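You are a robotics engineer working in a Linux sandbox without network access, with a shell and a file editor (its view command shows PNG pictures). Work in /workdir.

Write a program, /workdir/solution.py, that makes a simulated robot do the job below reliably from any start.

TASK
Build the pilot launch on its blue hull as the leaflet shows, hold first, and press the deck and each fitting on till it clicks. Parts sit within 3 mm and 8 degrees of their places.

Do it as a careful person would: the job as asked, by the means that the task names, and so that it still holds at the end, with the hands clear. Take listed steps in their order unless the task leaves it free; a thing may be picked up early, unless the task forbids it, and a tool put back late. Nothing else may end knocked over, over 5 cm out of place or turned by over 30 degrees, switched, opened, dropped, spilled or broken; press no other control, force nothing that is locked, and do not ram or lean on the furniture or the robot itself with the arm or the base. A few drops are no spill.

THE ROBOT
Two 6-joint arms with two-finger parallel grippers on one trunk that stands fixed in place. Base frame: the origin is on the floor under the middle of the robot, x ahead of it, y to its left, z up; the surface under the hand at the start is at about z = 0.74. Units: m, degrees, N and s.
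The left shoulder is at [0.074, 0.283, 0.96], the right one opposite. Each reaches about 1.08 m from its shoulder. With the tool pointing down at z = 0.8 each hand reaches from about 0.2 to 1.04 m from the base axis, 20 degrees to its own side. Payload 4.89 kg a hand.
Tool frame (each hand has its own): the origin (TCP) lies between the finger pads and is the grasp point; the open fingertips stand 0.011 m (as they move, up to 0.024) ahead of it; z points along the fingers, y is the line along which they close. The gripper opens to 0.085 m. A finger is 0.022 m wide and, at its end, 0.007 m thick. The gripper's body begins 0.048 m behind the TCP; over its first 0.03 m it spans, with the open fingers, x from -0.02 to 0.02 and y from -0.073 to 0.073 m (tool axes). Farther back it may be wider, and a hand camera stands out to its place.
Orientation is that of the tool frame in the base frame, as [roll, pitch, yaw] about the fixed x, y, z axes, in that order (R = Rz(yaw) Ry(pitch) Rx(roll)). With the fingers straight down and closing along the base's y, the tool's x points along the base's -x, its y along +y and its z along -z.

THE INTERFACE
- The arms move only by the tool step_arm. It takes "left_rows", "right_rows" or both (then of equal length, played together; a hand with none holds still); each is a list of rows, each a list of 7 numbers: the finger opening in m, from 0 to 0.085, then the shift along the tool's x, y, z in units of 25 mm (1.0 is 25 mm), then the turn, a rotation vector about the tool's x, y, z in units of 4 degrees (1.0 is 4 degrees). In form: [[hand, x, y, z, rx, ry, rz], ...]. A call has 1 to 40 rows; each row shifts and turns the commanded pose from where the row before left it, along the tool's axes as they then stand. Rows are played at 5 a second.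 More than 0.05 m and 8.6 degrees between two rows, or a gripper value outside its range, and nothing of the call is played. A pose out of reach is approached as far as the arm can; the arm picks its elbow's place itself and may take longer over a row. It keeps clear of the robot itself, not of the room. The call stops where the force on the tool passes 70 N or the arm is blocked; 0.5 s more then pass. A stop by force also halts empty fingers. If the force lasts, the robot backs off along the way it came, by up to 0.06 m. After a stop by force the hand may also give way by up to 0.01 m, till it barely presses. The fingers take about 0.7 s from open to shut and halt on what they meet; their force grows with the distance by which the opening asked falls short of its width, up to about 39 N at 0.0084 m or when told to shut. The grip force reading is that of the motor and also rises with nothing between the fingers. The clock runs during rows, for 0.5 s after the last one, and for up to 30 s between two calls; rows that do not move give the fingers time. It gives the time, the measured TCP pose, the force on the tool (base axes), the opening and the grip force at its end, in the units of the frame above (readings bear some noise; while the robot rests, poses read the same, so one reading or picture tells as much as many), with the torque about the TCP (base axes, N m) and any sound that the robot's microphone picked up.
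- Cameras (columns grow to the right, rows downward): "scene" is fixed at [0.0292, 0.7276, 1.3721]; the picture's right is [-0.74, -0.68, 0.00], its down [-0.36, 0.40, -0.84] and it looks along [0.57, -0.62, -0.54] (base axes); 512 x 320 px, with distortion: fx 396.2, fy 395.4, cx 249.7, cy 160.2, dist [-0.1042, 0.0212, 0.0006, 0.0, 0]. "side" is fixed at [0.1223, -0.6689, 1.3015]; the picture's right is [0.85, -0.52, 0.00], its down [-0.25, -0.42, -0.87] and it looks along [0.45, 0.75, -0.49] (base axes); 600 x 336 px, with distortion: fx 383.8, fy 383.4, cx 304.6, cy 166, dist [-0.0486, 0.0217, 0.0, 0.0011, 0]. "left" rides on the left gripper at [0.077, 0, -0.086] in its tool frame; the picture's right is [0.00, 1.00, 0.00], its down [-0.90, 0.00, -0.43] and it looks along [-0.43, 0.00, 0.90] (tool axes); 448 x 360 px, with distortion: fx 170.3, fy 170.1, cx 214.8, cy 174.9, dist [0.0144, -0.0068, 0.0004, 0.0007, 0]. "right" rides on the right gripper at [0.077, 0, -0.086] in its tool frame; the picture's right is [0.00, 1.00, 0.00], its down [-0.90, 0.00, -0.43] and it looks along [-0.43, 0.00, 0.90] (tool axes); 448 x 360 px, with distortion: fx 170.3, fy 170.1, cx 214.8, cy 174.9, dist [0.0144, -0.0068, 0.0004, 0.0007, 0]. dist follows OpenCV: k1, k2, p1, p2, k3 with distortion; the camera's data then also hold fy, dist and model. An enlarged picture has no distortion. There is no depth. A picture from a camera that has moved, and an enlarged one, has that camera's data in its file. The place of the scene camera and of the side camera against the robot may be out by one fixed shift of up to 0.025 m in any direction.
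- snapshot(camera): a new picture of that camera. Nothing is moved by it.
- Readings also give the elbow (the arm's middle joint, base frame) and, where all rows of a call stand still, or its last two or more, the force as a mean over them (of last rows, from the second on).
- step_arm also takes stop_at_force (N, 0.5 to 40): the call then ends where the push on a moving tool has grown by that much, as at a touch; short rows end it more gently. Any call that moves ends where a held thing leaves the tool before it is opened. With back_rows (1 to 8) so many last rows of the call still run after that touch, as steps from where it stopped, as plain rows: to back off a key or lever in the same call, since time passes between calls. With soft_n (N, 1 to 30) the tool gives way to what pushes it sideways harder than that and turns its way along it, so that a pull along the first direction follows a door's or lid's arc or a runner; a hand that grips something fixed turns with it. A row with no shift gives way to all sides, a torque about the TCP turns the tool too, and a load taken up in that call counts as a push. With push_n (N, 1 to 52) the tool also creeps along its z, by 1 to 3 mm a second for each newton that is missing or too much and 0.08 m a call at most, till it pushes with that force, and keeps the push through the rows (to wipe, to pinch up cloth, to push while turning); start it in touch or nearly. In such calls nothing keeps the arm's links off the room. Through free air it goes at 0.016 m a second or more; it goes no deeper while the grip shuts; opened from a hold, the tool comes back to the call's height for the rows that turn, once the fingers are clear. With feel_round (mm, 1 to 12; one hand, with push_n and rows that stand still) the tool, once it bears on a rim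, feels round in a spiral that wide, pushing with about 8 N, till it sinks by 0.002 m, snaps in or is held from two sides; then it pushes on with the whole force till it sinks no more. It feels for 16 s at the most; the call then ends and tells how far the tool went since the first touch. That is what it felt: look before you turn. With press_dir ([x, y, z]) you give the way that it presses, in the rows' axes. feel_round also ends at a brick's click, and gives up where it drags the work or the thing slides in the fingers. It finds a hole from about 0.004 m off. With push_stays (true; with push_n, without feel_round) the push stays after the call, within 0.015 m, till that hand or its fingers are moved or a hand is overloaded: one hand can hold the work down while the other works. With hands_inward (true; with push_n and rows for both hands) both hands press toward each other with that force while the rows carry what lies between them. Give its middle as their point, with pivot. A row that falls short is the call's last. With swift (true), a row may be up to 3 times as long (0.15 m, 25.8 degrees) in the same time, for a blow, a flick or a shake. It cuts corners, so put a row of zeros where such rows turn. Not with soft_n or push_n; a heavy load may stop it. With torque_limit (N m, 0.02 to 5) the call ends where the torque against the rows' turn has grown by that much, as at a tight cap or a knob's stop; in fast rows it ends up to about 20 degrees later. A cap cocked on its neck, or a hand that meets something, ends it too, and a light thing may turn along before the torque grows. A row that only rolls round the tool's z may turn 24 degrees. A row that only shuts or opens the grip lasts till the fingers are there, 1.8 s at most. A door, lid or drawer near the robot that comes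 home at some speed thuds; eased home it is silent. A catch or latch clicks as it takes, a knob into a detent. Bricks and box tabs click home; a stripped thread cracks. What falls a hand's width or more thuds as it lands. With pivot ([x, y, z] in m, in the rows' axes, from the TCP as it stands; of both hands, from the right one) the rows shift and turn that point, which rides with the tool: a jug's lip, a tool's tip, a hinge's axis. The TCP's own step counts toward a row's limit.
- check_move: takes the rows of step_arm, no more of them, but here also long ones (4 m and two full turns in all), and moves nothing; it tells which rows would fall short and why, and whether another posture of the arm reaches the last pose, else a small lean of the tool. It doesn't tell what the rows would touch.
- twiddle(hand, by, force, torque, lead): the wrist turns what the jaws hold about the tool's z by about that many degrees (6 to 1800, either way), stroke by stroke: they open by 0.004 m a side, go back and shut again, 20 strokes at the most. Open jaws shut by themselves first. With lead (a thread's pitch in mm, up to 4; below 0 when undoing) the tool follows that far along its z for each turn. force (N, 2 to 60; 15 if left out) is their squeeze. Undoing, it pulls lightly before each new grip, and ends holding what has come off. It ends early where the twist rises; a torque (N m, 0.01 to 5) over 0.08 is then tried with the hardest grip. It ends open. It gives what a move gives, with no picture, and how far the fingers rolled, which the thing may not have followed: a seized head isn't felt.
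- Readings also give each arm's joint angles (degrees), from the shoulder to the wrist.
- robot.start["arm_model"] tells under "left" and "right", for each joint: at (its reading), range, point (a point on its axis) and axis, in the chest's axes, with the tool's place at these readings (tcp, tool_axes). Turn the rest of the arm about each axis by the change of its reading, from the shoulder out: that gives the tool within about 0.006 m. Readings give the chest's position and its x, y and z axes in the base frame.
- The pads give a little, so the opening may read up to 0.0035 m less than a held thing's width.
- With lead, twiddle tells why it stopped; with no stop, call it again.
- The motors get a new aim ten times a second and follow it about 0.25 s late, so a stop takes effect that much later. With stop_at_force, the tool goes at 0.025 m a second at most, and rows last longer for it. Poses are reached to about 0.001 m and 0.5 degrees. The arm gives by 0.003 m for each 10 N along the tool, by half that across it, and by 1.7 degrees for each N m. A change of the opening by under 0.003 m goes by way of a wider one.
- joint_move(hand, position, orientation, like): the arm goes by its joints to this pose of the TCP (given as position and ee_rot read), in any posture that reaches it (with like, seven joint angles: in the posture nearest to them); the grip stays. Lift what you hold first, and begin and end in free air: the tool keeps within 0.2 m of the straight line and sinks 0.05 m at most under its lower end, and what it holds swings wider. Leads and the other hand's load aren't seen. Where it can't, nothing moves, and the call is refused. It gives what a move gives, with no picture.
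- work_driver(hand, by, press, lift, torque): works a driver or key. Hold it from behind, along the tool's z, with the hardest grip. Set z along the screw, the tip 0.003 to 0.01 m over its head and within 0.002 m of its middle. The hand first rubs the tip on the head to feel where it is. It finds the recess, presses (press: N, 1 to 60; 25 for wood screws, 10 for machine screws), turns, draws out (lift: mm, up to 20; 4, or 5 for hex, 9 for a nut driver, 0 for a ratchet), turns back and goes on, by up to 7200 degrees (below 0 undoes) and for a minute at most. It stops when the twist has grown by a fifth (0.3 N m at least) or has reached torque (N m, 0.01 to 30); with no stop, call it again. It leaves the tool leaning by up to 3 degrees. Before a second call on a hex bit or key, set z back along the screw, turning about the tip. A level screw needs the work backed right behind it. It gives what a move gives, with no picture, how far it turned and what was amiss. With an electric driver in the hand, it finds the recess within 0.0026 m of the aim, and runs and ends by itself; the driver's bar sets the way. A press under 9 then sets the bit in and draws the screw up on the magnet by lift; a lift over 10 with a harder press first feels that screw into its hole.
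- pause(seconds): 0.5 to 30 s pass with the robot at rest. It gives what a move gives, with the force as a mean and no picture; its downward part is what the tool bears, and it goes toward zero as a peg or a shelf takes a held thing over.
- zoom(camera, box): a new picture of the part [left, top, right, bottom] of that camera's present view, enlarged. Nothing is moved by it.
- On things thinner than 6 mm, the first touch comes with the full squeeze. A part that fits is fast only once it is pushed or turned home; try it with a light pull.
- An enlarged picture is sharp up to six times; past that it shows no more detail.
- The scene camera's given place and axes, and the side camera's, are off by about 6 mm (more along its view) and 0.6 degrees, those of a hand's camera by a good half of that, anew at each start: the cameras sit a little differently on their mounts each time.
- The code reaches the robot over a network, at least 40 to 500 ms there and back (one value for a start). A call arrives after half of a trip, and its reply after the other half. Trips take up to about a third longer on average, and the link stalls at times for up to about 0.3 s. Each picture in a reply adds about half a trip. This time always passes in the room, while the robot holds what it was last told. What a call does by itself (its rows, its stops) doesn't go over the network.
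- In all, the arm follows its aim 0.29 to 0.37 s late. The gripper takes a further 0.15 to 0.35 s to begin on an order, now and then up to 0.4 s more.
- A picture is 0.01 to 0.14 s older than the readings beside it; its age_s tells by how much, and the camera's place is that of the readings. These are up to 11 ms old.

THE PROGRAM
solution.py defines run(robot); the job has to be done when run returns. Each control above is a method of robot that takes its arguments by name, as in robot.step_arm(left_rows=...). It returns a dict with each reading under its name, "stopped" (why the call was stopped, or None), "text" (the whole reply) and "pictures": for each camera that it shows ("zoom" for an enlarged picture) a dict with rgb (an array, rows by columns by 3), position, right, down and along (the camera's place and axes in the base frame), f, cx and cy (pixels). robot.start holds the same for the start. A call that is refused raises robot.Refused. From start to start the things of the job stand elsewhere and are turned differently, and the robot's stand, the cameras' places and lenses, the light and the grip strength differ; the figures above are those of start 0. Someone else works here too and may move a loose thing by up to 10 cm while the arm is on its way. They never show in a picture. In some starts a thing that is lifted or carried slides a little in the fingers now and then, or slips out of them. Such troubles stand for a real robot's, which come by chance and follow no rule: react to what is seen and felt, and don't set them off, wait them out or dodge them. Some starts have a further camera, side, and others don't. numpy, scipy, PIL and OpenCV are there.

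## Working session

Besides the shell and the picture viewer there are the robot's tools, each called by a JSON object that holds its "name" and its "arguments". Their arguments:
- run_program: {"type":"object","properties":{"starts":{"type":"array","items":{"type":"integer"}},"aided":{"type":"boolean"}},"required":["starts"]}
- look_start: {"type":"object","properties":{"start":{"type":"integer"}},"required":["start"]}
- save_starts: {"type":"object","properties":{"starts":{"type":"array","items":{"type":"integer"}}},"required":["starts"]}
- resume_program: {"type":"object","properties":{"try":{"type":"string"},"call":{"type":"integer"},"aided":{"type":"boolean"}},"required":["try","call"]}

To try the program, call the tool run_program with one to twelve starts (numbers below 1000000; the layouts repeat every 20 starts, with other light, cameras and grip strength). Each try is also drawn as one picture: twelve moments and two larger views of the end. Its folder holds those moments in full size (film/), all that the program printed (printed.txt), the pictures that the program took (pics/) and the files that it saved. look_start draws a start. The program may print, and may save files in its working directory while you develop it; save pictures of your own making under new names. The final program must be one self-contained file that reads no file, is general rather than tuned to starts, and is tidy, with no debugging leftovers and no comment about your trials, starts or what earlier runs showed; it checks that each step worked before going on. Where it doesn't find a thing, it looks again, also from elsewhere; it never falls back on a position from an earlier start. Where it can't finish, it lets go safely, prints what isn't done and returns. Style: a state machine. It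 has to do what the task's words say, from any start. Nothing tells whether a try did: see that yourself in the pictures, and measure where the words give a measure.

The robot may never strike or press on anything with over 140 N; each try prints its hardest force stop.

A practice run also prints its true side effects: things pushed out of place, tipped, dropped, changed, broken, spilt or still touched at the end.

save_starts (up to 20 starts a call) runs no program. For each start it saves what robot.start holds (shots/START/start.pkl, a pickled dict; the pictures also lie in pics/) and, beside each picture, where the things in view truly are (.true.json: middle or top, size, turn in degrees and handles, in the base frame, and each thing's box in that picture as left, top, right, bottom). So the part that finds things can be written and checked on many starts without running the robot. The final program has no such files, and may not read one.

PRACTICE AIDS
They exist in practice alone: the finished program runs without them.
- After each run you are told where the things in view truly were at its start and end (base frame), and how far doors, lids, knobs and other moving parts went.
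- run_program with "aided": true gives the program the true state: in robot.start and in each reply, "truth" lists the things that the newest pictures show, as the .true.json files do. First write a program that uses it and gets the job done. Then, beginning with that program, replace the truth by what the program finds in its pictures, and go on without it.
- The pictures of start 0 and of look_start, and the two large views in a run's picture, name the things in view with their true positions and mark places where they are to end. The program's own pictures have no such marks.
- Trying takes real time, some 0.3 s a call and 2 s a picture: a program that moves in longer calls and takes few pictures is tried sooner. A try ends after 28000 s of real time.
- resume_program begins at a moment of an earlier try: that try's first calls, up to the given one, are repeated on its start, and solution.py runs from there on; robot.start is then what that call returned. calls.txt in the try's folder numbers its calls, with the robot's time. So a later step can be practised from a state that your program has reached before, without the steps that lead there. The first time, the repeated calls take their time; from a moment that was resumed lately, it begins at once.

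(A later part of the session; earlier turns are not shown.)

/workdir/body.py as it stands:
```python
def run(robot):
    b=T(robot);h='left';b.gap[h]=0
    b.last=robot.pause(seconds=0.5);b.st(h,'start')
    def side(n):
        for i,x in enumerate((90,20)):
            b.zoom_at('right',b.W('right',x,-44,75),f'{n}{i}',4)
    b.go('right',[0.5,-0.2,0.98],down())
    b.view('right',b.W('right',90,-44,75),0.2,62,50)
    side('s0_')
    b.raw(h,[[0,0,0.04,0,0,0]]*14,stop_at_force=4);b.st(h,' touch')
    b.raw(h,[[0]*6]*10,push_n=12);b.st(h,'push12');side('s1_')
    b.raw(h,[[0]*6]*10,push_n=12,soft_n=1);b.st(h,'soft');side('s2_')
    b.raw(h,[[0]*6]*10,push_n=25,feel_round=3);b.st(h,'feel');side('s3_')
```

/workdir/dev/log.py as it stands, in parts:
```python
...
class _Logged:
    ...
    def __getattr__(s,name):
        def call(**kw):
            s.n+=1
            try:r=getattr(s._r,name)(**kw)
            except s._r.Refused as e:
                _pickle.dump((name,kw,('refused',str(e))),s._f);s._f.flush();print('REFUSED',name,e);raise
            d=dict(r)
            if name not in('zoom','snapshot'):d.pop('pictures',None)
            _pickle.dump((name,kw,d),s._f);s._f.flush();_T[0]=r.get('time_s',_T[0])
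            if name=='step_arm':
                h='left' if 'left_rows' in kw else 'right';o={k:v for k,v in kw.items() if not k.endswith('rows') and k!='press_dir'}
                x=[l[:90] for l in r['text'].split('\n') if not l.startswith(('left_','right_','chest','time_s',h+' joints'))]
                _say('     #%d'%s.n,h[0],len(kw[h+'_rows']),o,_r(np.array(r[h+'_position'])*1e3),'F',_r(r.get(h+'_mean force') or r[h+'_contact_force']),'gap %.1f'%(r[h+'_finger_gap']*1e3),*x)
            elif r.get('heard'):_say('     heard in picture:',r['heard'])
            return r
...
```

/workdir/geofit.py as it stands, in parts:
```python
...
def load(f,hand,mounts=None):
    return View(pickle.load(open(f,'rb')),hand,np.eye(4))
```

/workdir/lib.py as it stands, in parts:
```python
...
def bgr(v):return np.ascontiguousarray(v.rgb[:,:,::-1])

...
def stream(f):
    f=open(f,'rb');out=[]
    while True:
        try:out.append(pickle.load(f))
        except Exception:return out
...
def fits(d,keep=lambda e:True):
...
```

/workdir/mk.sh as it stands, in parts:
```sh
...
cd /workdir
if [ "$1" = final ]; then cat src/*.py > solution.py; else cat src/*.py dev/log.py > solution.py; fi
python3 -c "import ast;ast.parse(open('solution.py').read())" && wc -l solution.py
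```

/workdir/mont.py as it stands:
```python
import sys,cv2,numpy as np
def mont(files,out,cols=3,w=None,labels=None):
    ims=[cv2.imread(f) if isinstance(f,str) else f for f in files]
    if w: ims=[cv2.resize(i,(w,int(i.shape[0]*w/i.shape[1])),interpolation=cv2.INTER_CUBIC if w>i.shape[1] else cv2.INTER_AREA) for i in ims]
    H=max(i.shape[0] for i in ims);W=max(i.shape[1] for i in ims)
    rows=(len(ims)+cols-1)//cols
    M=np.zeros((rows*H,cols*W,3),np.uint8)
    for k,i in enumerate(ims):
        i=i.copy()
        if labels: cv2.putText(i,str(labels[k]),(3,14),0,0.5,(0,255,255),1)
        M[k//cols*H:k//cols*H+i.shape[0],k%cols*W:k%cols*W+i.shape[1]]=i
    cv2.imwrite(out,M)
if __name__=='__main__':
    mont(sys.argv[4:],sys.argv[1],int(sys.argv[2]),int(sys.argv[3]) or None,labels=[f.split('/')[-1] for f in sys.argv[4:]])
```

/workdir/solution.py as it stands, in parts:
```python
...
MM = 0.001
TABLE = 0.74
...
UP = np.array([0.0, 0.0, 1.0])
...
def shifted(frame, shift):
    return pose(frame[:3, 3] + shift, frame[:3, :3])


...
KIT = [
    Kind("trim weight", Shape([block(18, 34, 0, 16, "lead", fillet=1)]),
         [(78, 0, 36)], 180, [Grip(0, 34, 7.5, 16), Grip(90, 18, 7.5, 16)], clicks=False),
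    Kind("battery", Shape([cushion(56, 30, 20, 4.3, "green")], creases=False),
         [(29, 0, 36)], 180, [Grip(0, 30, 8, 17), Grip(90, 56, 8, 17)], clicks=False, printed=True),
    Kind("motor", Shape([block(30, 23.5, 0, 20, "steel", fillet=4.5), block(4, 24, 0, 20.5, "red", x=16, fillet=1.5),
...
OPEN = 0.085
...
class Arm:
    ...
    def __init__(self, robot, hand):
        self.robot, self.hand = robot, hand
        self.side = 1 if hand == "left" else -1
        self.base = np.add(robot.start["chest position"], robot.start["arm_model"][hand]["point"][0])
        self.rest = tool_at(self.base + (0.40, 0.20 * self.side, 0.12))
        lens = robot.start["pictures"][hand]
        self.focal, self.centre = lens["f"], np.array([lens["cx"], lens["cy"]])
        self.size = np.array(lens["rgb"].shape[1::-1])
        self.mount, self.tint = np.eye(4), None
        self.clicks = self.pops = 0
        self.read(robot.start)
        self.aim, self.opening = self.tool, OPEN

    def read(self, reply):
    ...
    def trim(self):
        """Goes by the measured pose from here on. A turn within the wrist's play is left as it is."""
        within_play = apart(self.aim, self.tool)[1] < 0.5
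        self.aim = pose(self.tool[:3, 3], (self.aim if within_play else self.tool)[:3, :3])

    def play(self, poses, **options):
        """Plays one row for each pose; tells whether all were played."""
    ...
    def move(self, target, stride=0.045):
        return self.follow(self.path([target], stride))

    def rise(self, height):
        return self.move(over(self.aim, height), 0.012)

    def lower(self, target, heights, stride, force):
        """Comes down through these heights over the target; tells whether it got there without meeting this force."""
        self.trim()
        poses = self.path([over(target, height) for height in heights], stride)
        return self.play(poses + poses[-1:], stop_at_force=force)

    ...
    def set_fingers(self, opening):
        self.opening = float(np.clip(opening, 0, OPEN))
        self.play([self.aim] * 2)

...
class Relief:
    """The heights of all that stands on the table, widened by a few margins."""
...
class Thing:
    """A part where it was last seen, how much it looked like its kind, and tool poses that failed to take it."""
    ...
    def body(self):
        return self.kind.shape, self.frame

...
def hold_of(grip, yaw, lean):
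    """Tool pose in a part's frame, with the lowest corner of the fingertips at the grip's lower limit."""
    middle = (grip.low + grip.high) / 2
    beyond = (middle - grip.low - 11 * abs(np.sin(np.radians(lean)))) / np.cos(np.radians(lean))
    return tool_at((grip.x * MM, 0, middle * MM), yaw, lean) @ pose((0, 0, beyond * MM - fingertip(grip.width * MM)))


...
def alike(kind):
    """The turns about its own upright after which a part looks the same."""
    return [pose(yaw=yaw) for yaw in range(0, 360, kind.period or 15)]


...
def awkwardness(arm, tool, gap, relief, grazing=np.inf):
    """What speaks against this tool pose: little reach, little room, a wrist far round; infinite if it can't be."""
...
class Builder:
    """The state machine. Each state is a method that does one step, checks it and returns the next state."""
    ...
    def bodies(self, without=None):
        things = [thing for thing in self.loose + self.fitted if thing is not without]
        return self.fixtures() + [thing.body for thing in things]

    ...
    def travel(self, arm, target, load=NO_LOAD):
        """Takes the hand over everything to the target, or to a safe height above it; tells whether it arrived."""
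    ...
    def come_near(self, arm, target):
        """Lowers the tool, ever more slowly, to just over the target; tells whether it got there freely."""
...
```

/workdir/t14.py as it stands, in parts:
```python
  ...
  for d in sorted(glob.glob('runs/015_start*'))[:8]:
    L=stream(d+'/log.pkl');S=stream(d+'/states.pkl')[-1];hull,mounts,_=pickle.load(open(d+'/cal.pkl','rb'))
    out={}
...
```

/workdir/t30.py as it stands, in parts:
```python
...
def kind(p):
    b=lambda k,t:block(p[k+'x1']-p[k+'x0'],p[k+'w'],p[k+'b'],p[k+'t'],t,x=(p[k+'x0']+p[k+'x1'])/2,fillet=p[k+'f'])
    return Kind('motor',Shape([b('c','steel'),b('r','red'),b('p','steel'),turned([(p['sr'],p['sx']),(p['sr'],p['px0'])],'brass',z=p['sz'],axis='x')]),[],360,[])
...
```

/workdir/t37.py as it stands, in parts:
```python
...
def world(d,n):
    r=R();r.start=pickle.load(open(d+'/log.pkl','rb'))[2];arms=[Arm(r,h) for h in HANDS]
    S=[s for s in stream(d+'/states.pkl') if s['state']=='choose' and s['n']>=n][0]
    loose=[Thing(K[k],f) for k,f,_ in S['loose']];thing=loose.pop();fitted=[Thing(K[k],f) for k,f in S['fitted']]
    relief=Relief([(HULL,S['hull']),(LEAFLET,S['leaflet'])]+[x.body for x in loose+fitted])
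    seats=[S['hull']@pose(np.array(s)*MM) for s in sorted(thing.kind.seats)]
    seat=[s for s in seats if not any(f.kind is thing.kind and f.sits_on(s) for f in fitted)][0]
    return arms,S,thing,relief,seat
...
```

View /workdir/pics/m.png

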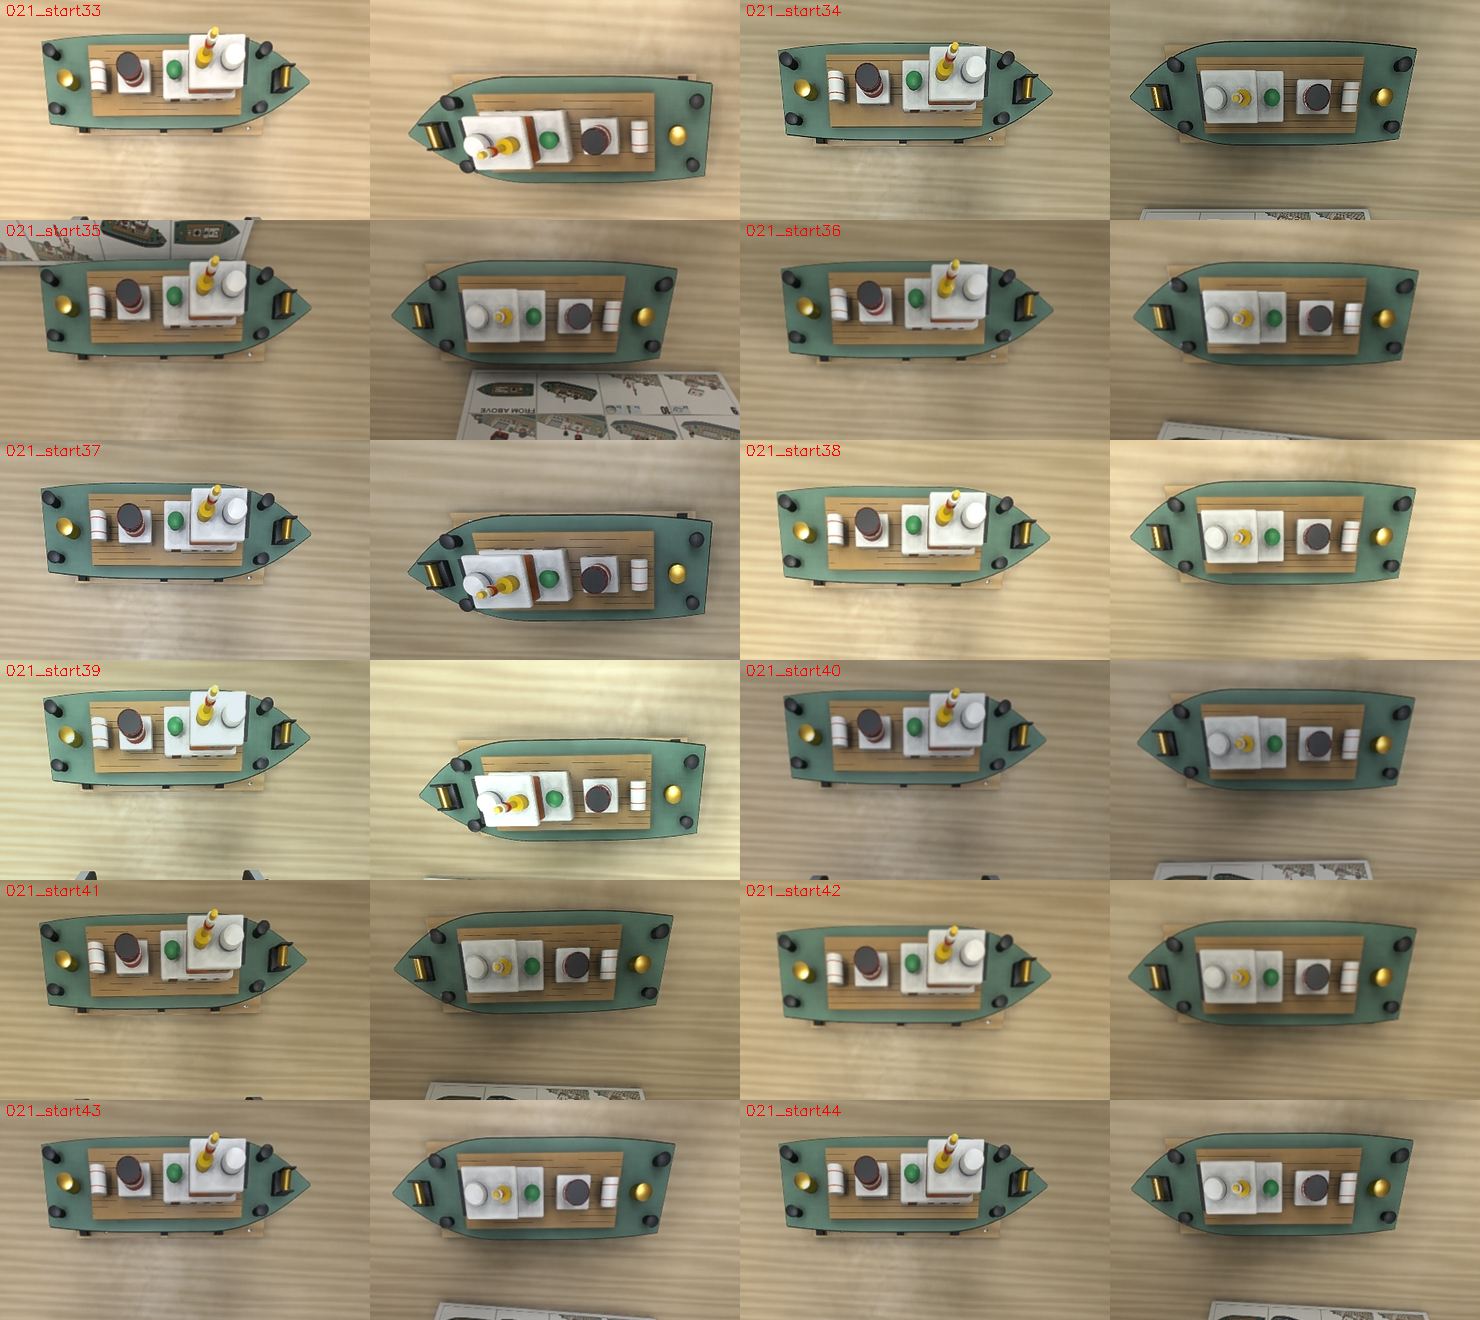

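```bash
cd /workdir && awk '/#567 approach/{p=1} p' runs/021_start33/events.txt | cut -c1-190 | grep -v "^     #[0-9]* . [0-9]* {} " | head -120; cat pops2.py | head -30
```

```text
1115s #567 approach mast right at [0.664 -0.177 0.768] like 0.74 cost 2.8 lean 0/0 width 15 final True
     pinpoint moved 0.2 mm 0 deg
1119s #569 reach_down 
     #571 r 3 {'stop_at_force': 4} [665.0 -177.7 828.8] F [0.2 1.3 0.4] gap 25.0
     #572 r 17 {'stop_at_force': 4} [664.7 -177.1 766.8] F [-0.4 0.2 0.4] gap 25.0
     fit_resting mast d [-0.4 0.3 0.0] 0.0 met 0.68
1126s #573 grasp 
     fit_resting mast d [0.1 -0.1 -0.0] 0.0 met 0.71
1128s #575 carry_over 
1134s #576 check_hold 
     slide 0.0 agree 0.72
1134s #577 insert goal [759.9 -92.9 910.0]
     #578 r 4 {'stop_at_force': 4} [761.5 -93.5 934.1] F [0.2 0.3 -0.6] gap 14.9
     #579 r 10 {'stop_at_force': 4} [760.5 -92.6 923.1] F [-0.4 0.4 0.1] gap 14.9
     #580 r 6 {'stop_at_force': 2.5} [759.9 -92.0 918.7] F [0.6 -0.2 -0.4] gap 14.9
     #581 r 2 {'stop_at_force': 2.5} [760.2 -93.6 919.0] F [1.5 -0.9 -0.4] gap 14.9
     #582 r 2 {'stop_at_force': 2.5} [760.2 -93.6 919.0] F [-0.4 1.0 1.2] gap 14.9
     #583 r 7 {'stop_at_force': 1.2} [759.5 -93.2 915.6] F [0.9 -0.3 -0.5] gap 14.9
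1145s #583 release 
1149s #585 press_on 
     PRESS mast [759.9 -92.8 963.9]
     #587 r 5 {'stop_at_force': 4} [760.5 -92.2 974.8] F [-0.2 -0.6 -0.5] gap 0.0
     #588 r 4 {'stop_at_force': 2.5} [759.2 -92.4 972.6] F [0.1 0.6 -0.9] gap 0.0
     #589 r 2 {'stop_at_force': 2.5} [759.4 -94.1 972.8] F [1.1 -0.3 -0.3] gap 0.0
     #590 r 3 {'stop_at_force': 2.5} [760.6 -92.3 973.2] F [0.4 0.3 1.1] gap 0.0
     #591 r 40 {'stop_at_force': 1.2} [760.8 -91.3 965.5] F [-0.2 -0.7 0.0] gap 0.0
     #592 r 19 {'stop_at_force': 1.2} [761.3 -92.8 965.5] F [0.7 1.1 0.7] gap 0.0 stopped in row 4 (right hand): the force on the tool changed by as much as was asked; the 
     #593 r 29 {'stop_at_force': 1.8} [760.0 -92.2 964.3] F [0.1 0.5 -0.3] gap 0.0 heard: snap, pop stopped in row 12 (right hand): the force on the tool changed by as much as was asked; the
1172s #594 book 
1172s #594 check_catches 
1172s #594 press_again 
     PRESS roof [759.9 -106.8 906.4]
     #596 r 12 {'stop_at_force': 4} [761.3 -106.4 928.1] F [0.2 0.5 -0.1] gap 32.1
     #597 r 8 {'stop_at_force': 4} [758.5 -106.7 918.8] F [-0.3 -0.1 0.2] gap 32.1
     #598 r 5 {'stop_at_force': 2.5} [760.7 -107.3 914.4] F [-0.5 0.3 0.8] gap 32.1
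     #599 r 3 {'stop_at_force': 2.5} [760.7 -107.3 914.4] F [-0.6 0.0 -0.1] gap 32.1
     #600 r 3 {'stop_at_force': 2.5} [759.7 -105.4 916.0] F [-0.2 0.3 0.2] gap 32.1
     #601 r 40 {'stop_at_force': 1.2} [759.9 -105.4 908.3] F [-0.2 -0.7 -0.2] gap 32.1
     #602 r 20 {'stop_at_force': 1.2} [759.4 -106.4 906.6] F [-0.3 0.9 1.6] gap 32.1 stopped in row 12 (right hand): the force on the tool changed by as much as was asked; the
     #603 r 22 {'stop_at_force': 1.8} [759.4 -106.4 906.6] F [1.0 -1.0 0.8] gap 32.1 stopped in row 6 (right hand): the force on the tool changed by as much as was asked; the 
     #604 r 22 {'stop_at_force': 2.5} [759.7 -106.0 906.7] F [-0.1 -0.4 1.4] gap 32.1 stopped in row 3 (right hand): the force on the tool changed by as much as was asked; the 
     #605 r 23 {'stop_at_force': 3.5} [759.5 -106.5 906.8] F [0.7 -0.7 1.2] gap 32.1 stopped in row 13 (right hand): the force on the tool changed by as much as was asked; the
1206s #606 check_catches 
1206s #606 press_again 
     PRESS wheelhouse NOWAY
1206s #606 check_catches 
1206s #606 press_again 
     PRESS cabin [759.9 -58.8 869.6]
     #608 r 9 {'stop_at_force': 4} [757.8 -58.5 890.8] F [0.0 0.2 -1.2] gap 30.0
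     #609 r 8 {'stop_at_force': 4} [760.5 -58.1 882.9] F [0.1 0.1 -0.1] gap 30.0
     #610 r 6 {'stop_at_force': 2.5} [759.8 -59.1 877.8] F [-0.7 -0.1 -0.4] gap 30.0
     #611 r 40 {'stop_at_force': 1.2} [759.2 -59.8 869.8] F [0.5 0.0 0.6] gap 30.0
     #612 r 14 {'stop_at_force': 1.2} [759.2 -59.8 869.8] F [-0.4 -0.2 0.7] gap 30.0 stopped in row 3 (right hand): the force on the tool changed by as much as was asked; the 
     #613 r 23 {'stop_at_force': 1.8} [760.1 -59.1 869.8] F [0.4 0.1 1.2] gap 30.0 stopped in row 8 (right hand): the force on the tool changed by as much as was asked; the 
     #614 r 23 {'stop_at_force': 2.5} [760.5 -59.4 869.8] F [-0.9 -0.6 0.7] gap 30.0 stopped in row 3 (right hand): the force on the tool changed by as much as was asked; the 
     #615 r 23 {'stop_at_force': 3.5} [760.4 -59.2 869.8] F [0.6 0.2 -0.1] gap 30.0 stopped in row 13 (right hand): the force on the tool changed by as much as was asked; the
1234s #616 check_catches 
1234s #616 press_again 
     PRESS deck [759.9 11.2 840.3]
     #618 r 6 {'stop_at_force': 4} [759.4 10.3 863.0] F [0.6 -0.8 0.0] gap 53.9
     #619 r 9 {'stop_at_force': 4} [761.4 11.1 852.4] F [-0.3 0.5 -0.6] gap 53.9
     #620 r 5 {'stop_at_force': 2.5} [759.1 11.4 849.4] F [0.5 0.0 -0.2] gap 53.9
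     #621 r 2 {'stop_at_force': 2.5} [759.1 11.3 848.5] F [-0.2 0.1 0.4] gap 53.9
     #622 r 3 {'stop_at_force': 2.5} [760.7 11.6 849.5] F [0.4 0.5 0.0] gap 53.9
     #623 r 40 {'stop_at_force': 1.2} [760.9 10.9 841.0] F [0.6 0.2 0.1] gap 53.9
     #624 r 18 {'stop_at_force': 1.2} [760.4 11.2 840.3] F [-0.2 -0.2 0.1] gap 53.9 stopped in row 11 (right hand): the force on the tool changed by as much as was asked; the
     #625 r 21 {'stop_at_force': 1.8} [760.3 10.8 840.2] F [0.7 -0.6 1.2] gap 53.9 stopped in row 5 (right hand): the force on the tool changed by as much as was asked; the 
     #626 r 21 {'stop_at_force': 2.5} [760.3 10.8 840.2] F [0.3 0.7 1.0] gap 53.9 stopped in row 8 (right hand): the force on the tool changed by as much as was asked; the 
     #627 r 21 {'stop_at_force': 3.5} [759.9 10.5 840.3] F [-0.7 -0.6 1.3] gap 53.9 stopped in row 12 (right hand): the force on the tool changed by as much as was asked; the
1270s #628 check_catches 
1270s #628 press_again 
     PRESS mast [759.9 -92.8 963.9]
     #630 r 10 {'stop_at_force': 2.5} [761.2 -92.9 973.2] F [0.3 0.4 1.2] gap 0.0
     #631 r 3 {'stop_at_force': 2.5} [760.4 -92.4 973.1] F [-0.3 -0.2 -0.3] gap 0.0
     #632 r 2 {'stop_at_force': 2.5} [759.6 -93.3 973.0] F [0.9 0.7 0.2] gap 0.0
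     #633 r 40 {'stop_at_force': 1.2} [759.9 -92.8 965.2] F [-0.3 -0.4 -0.3] gap 0.0
     #634 r 18 {'stop_at_force': 1.2} [760.6 -91.9 964.1] F [1.0 0.3 0.4] gap 0.0 stopped in row 9 (right hand): the force on the tool changed by as much as was asked; the 
     #635 r 23 {'stop_at_force': 1.8} [759.1 -92.0 964.2] F [0.5 -0.7 0.6] gap 0.0 stopped in row 4 (right hand): the force on the tool changed by as much as was asked; the 
     #636 r 23 {'stop_at_force': 2.5} [759.7 -92.6 964.1] F [-0.7 -0.6 1.0] gap 0.0 heard: pop stopped in row 8 (right hand): the force on the tool changed by as much as was asked; the 
     #637 r 22 {'stop_at_force': 3.5} [759.2 -92.1 964.2] F [0.5 -0.3 1.2] gap 0.0 heard: snap stopped in row 6 (right hand): the force on the tool changed by as much as was asked; the 
1298s #638 check_catches 
1298s #638 press_again 
     PRESS roof [759.9 -106.8 906.4]
     #640 r 12 {'stop_at_force': 4} [759.7 -106.5 927.7] F [-0.4 -0.6 0.3] gap 31.9
     #641 r 8 {'stop_at_force': 4} [759.9 -105.4 918.1] F [-0.4 0.1 -1.0] gap 31.9
     #642 r 5 {'stop_at_force': 2.5} [759.3 -107.4 916.4] F [-0.5 0.7 -1.1] gap 31.9
     #643 r 3 {'stop_at_force': 2.5} [759.7 -106.4 914.3] F [0.2 0.5 -0.2] gap 31.9
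     #644 r 40 {'stop_at_force': 1.2} [760.9 -105.7 906.8] F [-0.5 -0.2 1.0] gap 31.9
     #645 r 13 {'stop_at_force': 1.2} [760.2 -106.0 906.7] F [-0.4 0.0 0.6] gap 31.9 stopped in row 7 (right hand): the force on the tool changed by as much as was asked; the 
     #646 r 23 {'stop_at_force': 1.8} [760.2 -106.1 906.6] F [1.0 0.5 1.0] gap 31.9 stopped in row 8 (right hand): the force on the tool changed by as much as was asked; the 
     #647 r 23 {'stop_at_force': 2.5} [760.4 -105.8 906.6] F [0.3 0.1 1.1] gap 31.9 stopped in row 7 (right hand): the force on the tool changed by as much as was asked; the 
     #648 r 23 {'stop_at_force': 3.5} [760.4 -105.7 906.6] F [-0.1 -0.1 1.6] gap 31.9 stopped in row 9 (right hand): the force on the tool changed by as much as was asked; the 
1330s #649 check_catches 
1330s #649 press_again 
     PRESS wheelhouse NOWAY
1330s #649 check_catches 
1330s #649 press_again 
     PRESS cabin [759.9 -58.8 869.6]
     #651 r 9 {'stop_at_force': 4} [757.3 -58.8 890.2] F [0.2 -0.4 -0.6] gap 30.0
     #652 r 8 {'stop_at_force': 4} [760.7 -59.7 882.0] F [-0.5 -0.3 -0.2] gap 30.0
     #653 r 5 {'stop_at_force': 2.5} [760.4 -58.2 879.0] F [-0.1 -0.2 -1.0] gap 30.0
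     #654 r 2 {'stop_at_force': 2.5} [758.9 -58.9 878.2] F [0.8 -0.3 0.1] gap 30.0
     #655 r 3 {'stop_at_force': 2.5} [759.5 -57.9 878.0] F [0.5 0.0 1.1] gap 30.0
     #656 r 40 {'stop_at_force': 1.2} [759.4 -58.3 870.5] F [0.9 0.0 0.8] gap 30.0
     #657 r 15 {'stop_at_force': 1.2} [760.2 -58.8 869.8] F [-0.7 0.4 0.2] gap 30.0 stopped in row 7 (right hand): the force on the tool changed by as much as was asked; the 
     #658 r 23 {'stop_at_force': 1.8} [760.2 -58.8 869.8] F [-0.7 0.4 0.1] gap 30.0 stopped in row 6 (right hand): the force on the tool changed by as much as was asked; the 
     #659 r 23 {'stop_at_force': 2.5} [759.8 -57.9 869.8] F [0.5 -0.7 1.1] gap 30.0 stopped in row 6 (right hand): the force on the tool changed by as much as was asked; the 
     #660 r 23 {'stop_at_force': 3.5} [760.0 -58.5 869.7] F [0.6 0.3 1.1] gap 30.0 stopped in row 12 (right hand): the force on the tool changed by as much as was asked; the
1362s #661 check_catches 
1362s #661 press_again 
     PRESS deck [759.9 11.2 840.3]
     #663 r 6 {'stop_at_force': 4} [759.4 11.2 861.3] F [0.6 0.3 -0.3] gap 53.8
     #664 r 7 {'stop_at_force': 4} [759.0 10.4 852.1] F [-0.3 0.4 -0.4] gap 53.8
     #665 r 5 {'stop_at_force': 2.5} [760.4 10.6 850.1] F [-0.2 0.5 0.4] gap 53.8
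     #666 r 3 {'stop_at_force': 2.5} [761.1 11.3 849.2] F [0.0 -0.5 0.5] gap 53.8
     #667 r 3 {'stop_at_force': 2.5} [759.3 11.3 849.2] F [0.3 -0.8 0.9] gap 53.8
     #668 r 40 {'stop_at_force': 1.2} [759.1 12.7 840.4] F [0.3 0.2 0.2] gap 53.8
     #669 r 17 {'stop_at_force': 1.2} [759.5 12.3 840.3] F [-0.1 0.5 0.7] gap 53.8 stopped in row 7 (right hand): the force on the tool changed by as much as was asked; the 
     #670 r 22 {'stop_at_force': 1.8} [759.1 11.6 840.3] F [-0.4 0.6 -1.2] gap 53.8 stopped in row 5 (right hand): the force on the tool changed by as much as was asked; the 
     #671 r 22 {'stop_at_force': 2.5} [758.9 12.4 840.3] F [1.1 0.1 0.1] gap 53.8 stopped in row 6 (right hand): the force on the tool changed by as much as was asked; the 
import sys,glob,re,numpy as np
from summ import calls
for d in sys.argv[1:]:
    L=calls(d);part='';goal=None;st='';prev=None
    for l in open(d+'/events.txt'):
        m=re.match(r'(\d+)s #(\d+) (\w+) ?(.*)',l)
        if m:
            st=m[3]
            if st=='approach':part=' '.join(m[4].split()[:2])[:10]
            if st=='insert':goal=np.array(re.findall(r'-?[\d.]+',m[4]),float)
            if st=='press_again':st+=':'+m[4][:5]
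        elif l.startswith('     #'):
            n=int(l.split()[0][1:]);_,kw,r=L[n];h='left' if 'left_rows' in kw else 'right'
            cur=(np.array(r[h+'_position'])*1e3,r.get(h+'_mean force') or r[h+'_contact_force'],r[h+'_moment'],r.get('heard'))
            if 'pop' in str(r.get('heard')) and goal is not None:
                f=lambda v:' '.join('%4.1f'%x for x in v)
                print(d[-2:],n,'%-10s %-17s'%(part,st),'h %4.1f->%4.1f'%((prev[0]-goal)[2],(cur[0]-goal)[2]),'F',f(prev[1]),'->',f(cur[1]),'M',' '.join('%.2f'%x for x in cur[2]),prev[3] or '','/',cur[3])
            prev=cur
```

```bash
cd /workdir && cat > t41.py <<'E'
from lib import *
ims=[]
E=fits('runs/021_start41',lambda e:e['views'] and e['kind']=='trim weight')
for e in E:
    v=e['views'][-1];ims.append(bgr(v));print(v.n,e['fn'])
E=fits('runs/021_start41',lambda e:e['views'] and e['fn']=='slide' and e['kind'] in('battery','motor'))
for e in E:
    v=e['views'][-1];ims.append(bgr(v));print(v.n,e['fn'])
mont(ims,'pics/m.png',4)
E
python3 t41.py;  awk '/#96 examine/{p=1} /battery/{if(p)exit} p' runs/021_start41/events.txt | cut -c1-190 | tail -32; ls runs/021_start41/film
```

```text
83 pinpoint
87 fit_resting
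89 fit_resting
105 locate
107 pinpoint
111 fit_resting
113 fit_resting
115 slide
145 slide
172 slide
     #112 r 2 {} [574.5 -74.9 770.8] F [-0.2 0.1 0.2] gap 33.9
     fit_resting trim weight d [0.2 -0.7 -0.0] 0.6 met 0.97
157s #113 carry_over 
     #114 r 15 {} [710.8 66.8 865.2] F [0.3 -0.0 -0.7] gap 33.9
161s #114 check_hold 
     slide 0.2 agree 0.76
161s #115 insert goal [709.9 67.2 807.2]
     #116 r 9 {'stop_at_force': 4} [710.8 66.7 828.5] F [-0.5 0.1 -0.1] gap 33.9
     #117 r 8 {'stop_at_force': 4} [710.3 67.6 820.2] F [0.4 -0.2 -1.1] gap 33.9
     #118 r 6 {'stop_at_force': 2.5} [710.1 67.7 816.3] F [0.2 0.5 -0.8] gap 33.9
     #119 r 2 {'stop_at_force': 2.5} [709.6 66.7 816.1] F [0.3 -0.5 -0.8] gap 33.9
     #120 r 2 {'stop_at_force': 2.5} [709.6 66.7 816.0] F [0.5 -0.2 -0.6] gap 33.9
     #121 r 17 {'stop_at_force': 2.5} [709.8 67.0 806.9] F [-0.5 -0.2 0.2] gap 33.9 stopped in row 17 (right hand): the force on the tool changed by as much as was asked; the
     #122 r 3 {} [709.8 67.0 806.9] F [-0.2 -0.1 2.1] gap 33.9
176s #122 release 
     #123 r 3 {} [709.8 67.0 806.9] F [0.0 -0.0 1.0] gap 33.9
     #124 r 2 {} [709.5 67.0 805.6] F [-0.1 -0.0 0.3] gap 41.1
     #125 r 6 {} [709.8 66.0 842.2] F [-0.1 -0.0 0.1] gap 41.1
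180s #125 press_on 
     PRESS trim weight [709.9 67.3 815.9]
     #126 r 7 {} [709.5 67.4 856.5] F [0.1 0.2 0.0] gap 0.0
     #127 r 5 {'stop_at_force': 4} [710.3 68.6 837.7] F [-0.5 -0.2 -0.2] gap 0.0
     #128 r 8 {'stop_at_force': 4} [710.4 66.7 827.5] F [-0.1 -0.7 -0.1] gap 0.0
     #129 r 4 {'stop_at_force': 2.5} [708.6 67.8 825.0] F [0.8 -0.2 -0.5] gap 0.0
     #130 r 3 {'stop_at_force': 2.5} [710.3 66.9 824.3] F [0.0 1.0 0.2] gap 0.0
     #131 r 2 {'stop_at_force': 2.5} [710.3 66.7 825.2] F [0.0 0.3 -0.1] gap 0.0
     #132 r 40 {'stop_at_force': 1.2} [710.1 66.8 817.9] F [-0.3 0.3 -0.5] gap 0.0
     #133 r 19 {'stop_at_force': 1.2} [710.0 68.0 816.0] F [-0.1 0.7 0.5] gap 0.0 stopped in row 13 (right hand): the force on the tool changed by as much as was asked; the
     #134 r 5 {} [709.6 68.0 845.6] F [0.1 -0.1 0.1] gap 0.0
204s #134 book 
204s #134 check_catches 
204s #134 choose 
00_0s.png
01_37s.png
02_85s.png
03_135s.png
04_203s.png
05_295s.png
06_419s.png
07_578s.png
08_826s.png
09_966s.png
10_1138s.png
11_1326s.png
```

View /workdir/runs/021_start41/film.png

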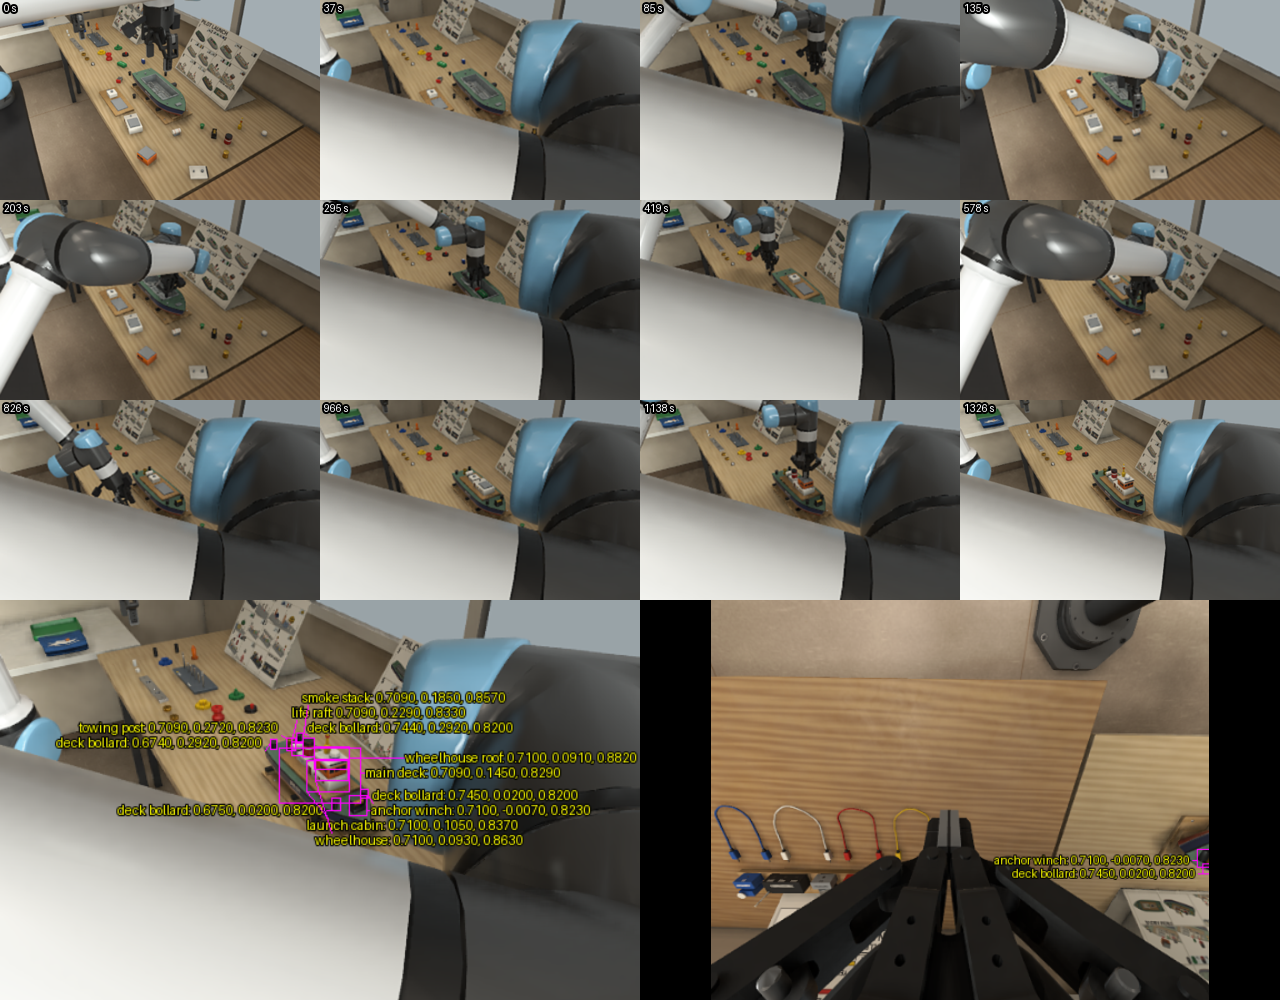

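```bash
cd /workdir && cat > t46.py <<'E'
from lib import *
L=stream('runs/021_start33/log.pkl')
for n in (592,593,594,635,636,637):
    print(n,{k:v for k,v in L[n][1].items() if 'rows' not in k},repr(L[n][2].get('heard')),L[n][2]['right_moment'],L[n][2]['right_position'])
print(L[593][2]['text'])
E
python3 t46.py; python3 summ.py runs/01[6789]_* runs/02[01]_* -a | grep "POP\|==" | grep -B1 POP | grep -v '^--' | sed 's/pin[0-9.]* r([^)]*) g([^)]*)//' | cut -c1-520
```

```text
592 {'stop_at_force': 1.2} None [0.0, 0.0, 0.01] [0.7613, -0.0928, 0.9655]
593 {'stop_at_force': 1.8} 'snap, pop' [-0.03, 0.0, -0.01] [0.76, -0.0922, 0.9643]
594 {} None [-0.02, 0.0, 0.0] [0.7599, -0.0926, 0.9936]
635 {'stop_at_force': 1.8} None [0.01, 0.01, 0.01] [0.7591, -0.092, 0.9642]
636 {'stop_at_force': 2.5} 'pop' [0.02, -0.01, -0.01] [0.7597, -0.0926, 0.9641]
637 {'stop_at_force': 3.5} 'snap' [0.0, 0.01, 0.0] [0.7592, -0.0921, 0.9642]
time_s: 1170.7
left_position: [0.4617, 0.6165, 1.0785]
left_ee_rot: [180.0, 0.2, 179.8]
left_contact_force: [-0.1, 0.6, -0.9]
left_moment: [0.0, -0.01, 0.01]
left_finger_gap: 0.0232
left_grasp_force: 0.1
left_joint angles: [-43.6, -8.3, 0.0, 107.2, 99.0, 89.8, -43.8]
left_elbow: [0.0216, 0.3737, 1.3789]
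right_position: [0.76, -0.0922, 0.9643]
right_ee_rot: [180.0, 0.0, -89.9]
right_contact_force: [0.1, 0.5, -0.3]
right_moment: [-0.03, 0.0, -0.01]
right_finger_gap: 0.0
right_grasp_force: 25.2
right_joint angles: [15.1, 40.6, 0.0, 60.6, 101.3, 90.0, -74.9]
right_elbow: [0.3273, -0.3411, 1.2824]
right joints allow a turn about the tool's z of: [250.0, -100.0]
chest position: [0.0001, 0.0, 0.9599]
chest axes: [[1.0, 0.0, 0.0], [0.0, 1.0, 0.0], [0.0, 0.0, 1.0]]
heard: snap, pop
stopped in row 12 (right hand): the force on the tool changed by as much as was asked; the commanded pose now lies on the row's line, as far along as the tool gotTraceback (most recent call last):
  File "/workdir/summ.py", line 17, in <module>
    a=re.match(r'(.*) (left|right) at .* cost (\S+) lean (\S+) width (\S+) final (\S+)',m[4]);line='#%s %s %s%s%s'%(m[2],a[1][:9],a[2][0],' L'+a[4] if a[4]!='0/0' else '','' if a[6]=='True' else ' RELAY w%s c%s'%(a[5],a[3]));goal=None
                                                                                                                         ~^^^
TypeError: 'NoneType' object is not subscriptable
```

```bash
cd /workdir && python3 summ.py runs/01[789]_* runs/02[01]_* -a | grep "POP\|==" | grep -B1 POP | grep -v '^--' | sed 's/pin[0-9.]* r([^)]*) g([^)]*)//' | cut -c1-620;  python3 summ.py runs/018_* runs/021_* -a | grep " mast \| radar " | sed 's/pin[0-9.]* r([^)]*) g([^)]*) sl[^ ]*//' | cut -c1-130 | grep mast
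```

```text
== runs/018_start22 The pilot launch is built. / sim 1210 s, cpu 26 s
  #335 life raft r  sl0.0/0.82 | F1 [-0.7 0.0 5.2] P t1.2 SNAP,POP t0.1 F1 [1.3 0.4 0.1] <press_again> deck SNAP t0.2 F1 [0.0 0.1 0.2]
  #410 vent r  sl0.0/0.68 | F1 [-0.2 0.4 5.1] P t1.5 SNAP,POP t0.6 F1 [-0.2 0.7 0.6] <press_again> cabin SNAP t0.3 F1 [0.1 -0.4 0.3]
== runs/020_start5 SKIP the radar dome wouldn't go in place / Not done: every part is in place, but a catch has popped and wouldn't click again. / sim 5674 s, cpu 633 s
  #1834 radar dom l  sl0.0/0.83 | POP t11.1 F1 [0.7 -0.3 11.1] <back_off> <set_aside> <set_down> <ex#1855 1.00> FOUND[0.585 0.000 0.753] up[0.00 0.00 1.00]
  #2096 mast l POP,POP  SNAP DROPPED mast [35 14 196] <lose_part> <sweep> <ex#2111 0.56> FOUND[0.898 0.059 0.746] up[0.99 -0.00 -0.11]
== runs/021_start33 Not done: every part is in place, but a catch has popped and wouldn't click again. / sim 1446 s, cpu 53 s
  #567 mast r  sl0.0/0.72 | F2 [-0.4 -0.3 5.6] P t1.6 SNAP,POP t0.4 F1 [0.1 0.6 0.4] <press_again> roof t0.2 t0.2 t0.3 t0.4 F2 [-0.4 0.3 0.4] <press_again> NOWAY F0  <press_again> cabin t0.2 t0.2 t0.2 t0.2 F1 [0.5 -0.4 0.2] <press_again> deck t0.0 t-0.1 t-0.1 t0.0 F2 [0.0 -0.7 0.0] <press_again> mast t0.2 t0.3 POP t0.2 SNAP t0.3 F1 [-0.7 0.7 0.3] <press_again> roof t0.3 t0.2 t0.2 t0.2 F2 [0.5 1.1 0.2] <press_again> NOWAY F0  <press_again> cabin t0.2 t0.2 t0.2 t0.1 F1 [0.1 0.3 0.1] <press_again> deck t0.0 t0.0 t0.0 t-0.2 F1 [-1.2 0.1 -0.2] <press_again> mast t0.4 t0.4 t0.3 t0.2 F2 [0.6 -0.2 0.2]
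  #568 mast r  | F1 [0.2 0.7 6.5] P t2.1 SNAP t1.0 F1 [0.0 -0.5 1.0]
  #509 mast r  | t4.9 F2 [-0.1 0.3 4.9] P t1.6 SNAP t0.8 F1 [-1.0 -1.6 0.8]
  #573 mast r  | F2 [-0.3 -0.2 6.5] P t1.3 SNAP t0.9 F1 [-0.3 0.4 0.9]
  #519 mast r  | F1 [-0.2 0.4 7.0] P t1.6 SNAP t0.5 F1 [0.4 0.5 0.5]
  #482 mast l  | F1 [0.5 0.2 5.6] P t1.2 SNAP t0.5 F2 [-0.2 -0.4 0.5]
  #484 mast r L10/10  | F1 [-0.5 -1.5 7.1] P t1.7 SNAP t0.5 F2 [1.0 -0.5 0.5]
  #569 mast r L10/10  | F1 [-0.2 -0.4 6.2] P SNAP t0.3 F2 [0.2 0.3 0.3]
  #502 mast r  | F1 [0.7 0.6 6.4] P t1.1 SNAP t0.0 F1 [-0.5 0.2 0.0]
  #491 mast r  | t6.0 F1 [0.4 0.0 6.0] P t1.2 SNAP t0.1 F1 [-0.8 0.5 0.1]
  #522 mast l  | F1 [-0.3 0.2 6.8] P SNAP t0.4 F1 [-0.1 -0.3 0.4]
  #530 mast r  | t6.5 F1 [0.3 -0.3 6.5] P t1.5 SNAP t0.4 F2 [0.2 -0.1 0.4]
  #567 mast r  | F2 [-0.4 -0.3 5.6] P t1.6 SNAP,POP t0.4 F1 [0.1 0.6 0.4] <press_again> roof t0.2 t0.2 t0.3 t0.4 F2 [-0.4 0.3 0.4]
  #527 mast r  | t6.2 F1 [-0.6 -0.2 6.2] P t1.4 SNAP t0.6 F1 [0.2 0.7 0.6]
  #498 mast r  | F1 [0.2 0.2 7.0] P t1.6 SNAP t0.2 F1 [-0.6 0.3 0.2]
  #519 mast r  | F1 [-0.4 0.8 6.0] P t1.6 SNAP t1.0 F1 [0.4 -0.3 1.0]
  #543 mast r  | t5.8 F1 [-0.2 0.3 5.8] P t1.7 SNAP t0.6 F2 [0.5 -0.6 0.6]
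  #555 mast r  | t5.6 F1 [0.1 0.1 5.6] P t1.2 SNAP t0.1 F2 [-0.4 -0.5 0.1]
  #566 mast r  | F2 [0.4 0.6 6.5] P t1.4 SNAP t0.5 F1 [0.3 -0.2 0.5]
  #528 mast r  | F1 [0.9 0.0 6.5] P t1.5 SNAP t0.5 F1 [-0.3 -0.2 0.5]
  #598 mast r  | F1 [-0.1 0.3 6.2] P t1.4 SNAP t0.5 F2 [0.0 -0.8 0.5]
  #628 mast r  | F2 [0.4 -0.2 6.8] P t1.7 SNAP t1.2 F1 [0.2 -0.4 1.2]
  #494 mast r  | F1 [0.6 0.6 6.7] P SNAP t0.3 F1 [0.5 0.2 0.3]
  #743 mast r  | t6.1 F1 [0.2 -0.4 6.1] P t1.5 SNAP t0.3 F1 [-0.8 0.6 0.3]
```

```bash
cd /workdir && tail -12 runs/021_start33/calls.txt | cut -c1-150; cat > mkres.py <<'E'
# mkres.py run call body.py : builds solution.py for a resumed try, with Builder state as at that call
import sys,glob,pickle,numpy as np
from lib import stream
d='runs/'+sys.argv[1];n=int(sys.argv[2])
S=[s for s in stream(d+'/states.pkl') if s['n']<=n][-1]
st=pickle.load(open(d+'/log.pkl','rb'))[2];cal=pickle.load(open(d+'/cal.pkl','rb'))
def py(x):
    if isinstance(x,np.ndarray):return 'np.array(%r)'%x.tolist()
    if isinstance(x,(list,tuple)):return '['+','.join(py(v) for v in x)+']'
    if isinstance(x,dict):return '{'+','.join('%r:%s'%(k,py(v)) for k,v in x.items())+'}'
    return repr(x.item() if isinstance(x,np.generic) else x)
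pics={h:{k:st['pictures'][h][k] for k in('f','cx','cy')} for h in('left','right')}
src=''.join(open(f).read() for f in sorted(glob.glob('src/*.py')))+open('dev/log.py').read()
src+='''
_S=%s
_AM=%s
_P=%s
_M=%s
_K={k.name:k for k in KIT}
def resumed(robot):
    robot=_Logged(robot);robot.start=dict(robot.start,arm_model=_AM,pictures={h:dict(p,rgb=np.zeros((360,448,3))) for h,p in _P.items()})
    b=Builder(robot);b.hull,b.leaflet,b.table=_S['hull'],_S['leaflet'],_S['table']
    for a,t,m in zip(b.arms,_S['tints'],_M):a.tint,a.mount,a.opening=t,m,min(OPEN,max(0,a.gap))
    b.loose=[Thing(_K[k],f) for k,f,_ in _S['loose']];b.fitted=[Thing(_K[k],f) for k,f in _S['fitted']];b.places=b.places[len(b.fitted):]
    for a in b.arms:a.clicks=a.pops=0
    b.arms[0].clicks=b.clicks_before=b.latched_before=sum(t.kind.clicks for t in b.fitted)
    return b
'''%(py(S),py(st['arm_model']),py(pics),py(cal[1]))+open(sys.argv[3]).read()
open('solution.py','w').write(src)
E
cat > dev/strip.py <<'E'
def run(robot):
    b=resumed(robot);arm=b.arms[1];arm.rise(0.03)
    for i,name in enumerate(('mast','radar dome','roof','wheelhouse','vent','cabin','smoke stack','life raft','deck')):
        t=[x for x in b.fitted if x.kind.name==name][0];b.fitted.remove(t);g=t.kind.grips[0]
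        R=Relief(b.bodies());w=g.width*MM
        _,pick=min(((awkwardness(arm,t.frame@s@hold_of(g,y,0),w+0.007,R),t.frame@s@hold_of(g,y,0)) for s in alike(t.kind) for y in(g.angle,g.angle+180)),key=by_cost)
        arm.opening=w+0.007;b.travel(arm,pick);b.come_near(arm,pick);arm.lower(pick,[0],0.001,3)
        c=(arm.clicks,arm.pops);arm.set_fingers(0);print(name,'grip: snaps %d pops %d'%(arm.clicks-c[0],arm.pops-c[1]),'gap %.1f'%(arm.gap*1e3),arm.force)
        c=(arm.clicks,arm.pops);arm.trim();F=[]
        for k in range(6):
            arm.play([shifted(arm.aim,0.0007*UP)]+[shifted(arm.aim,0.0007*UP)]*2);F.append('%.1f%s'%(arm.force[2],'*'*(arm.pops-c[1])))
        arm.rise(0.03);print('   pull: snaps %d pops %d'%(arm.clicks-c[0],arm.pops-c[1]),F)
        arm.move(shifted(arm.aim,(-0.17,-0.2+0.05*i,0.02)));arm.move(shifted(arm.aim,(0,0,TABLE+0.03-arm.aim[2,3]+0.02)));arm.set_fingers(OPEN);arm.rise(0.15)
E
python3 mkres.py 021_start33 681 dev/strip.py; grep -n "withdraw" runs/021_start33/events.txt
```

```text
678 1409.0 s step_arm
679 1411.3 s step_arm
680 1412.8 s step_arm
681 1415.8 s step_arm
682 1418.2 s step_arm
683 1420.0 s step_arm
684 1425.2 s step_arm
685 1433.2 s step_arm
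686 1433.4 s zoom
687 1440.1 s step_arm
688 1440.3 s zoom
689 1445.8 s step_arm
883:1420s #683 withdraw 
```

```bash
cd /workdir && python3 mkres.py 021_start33 683 dev/strip.py
```

```text
(no output)
```

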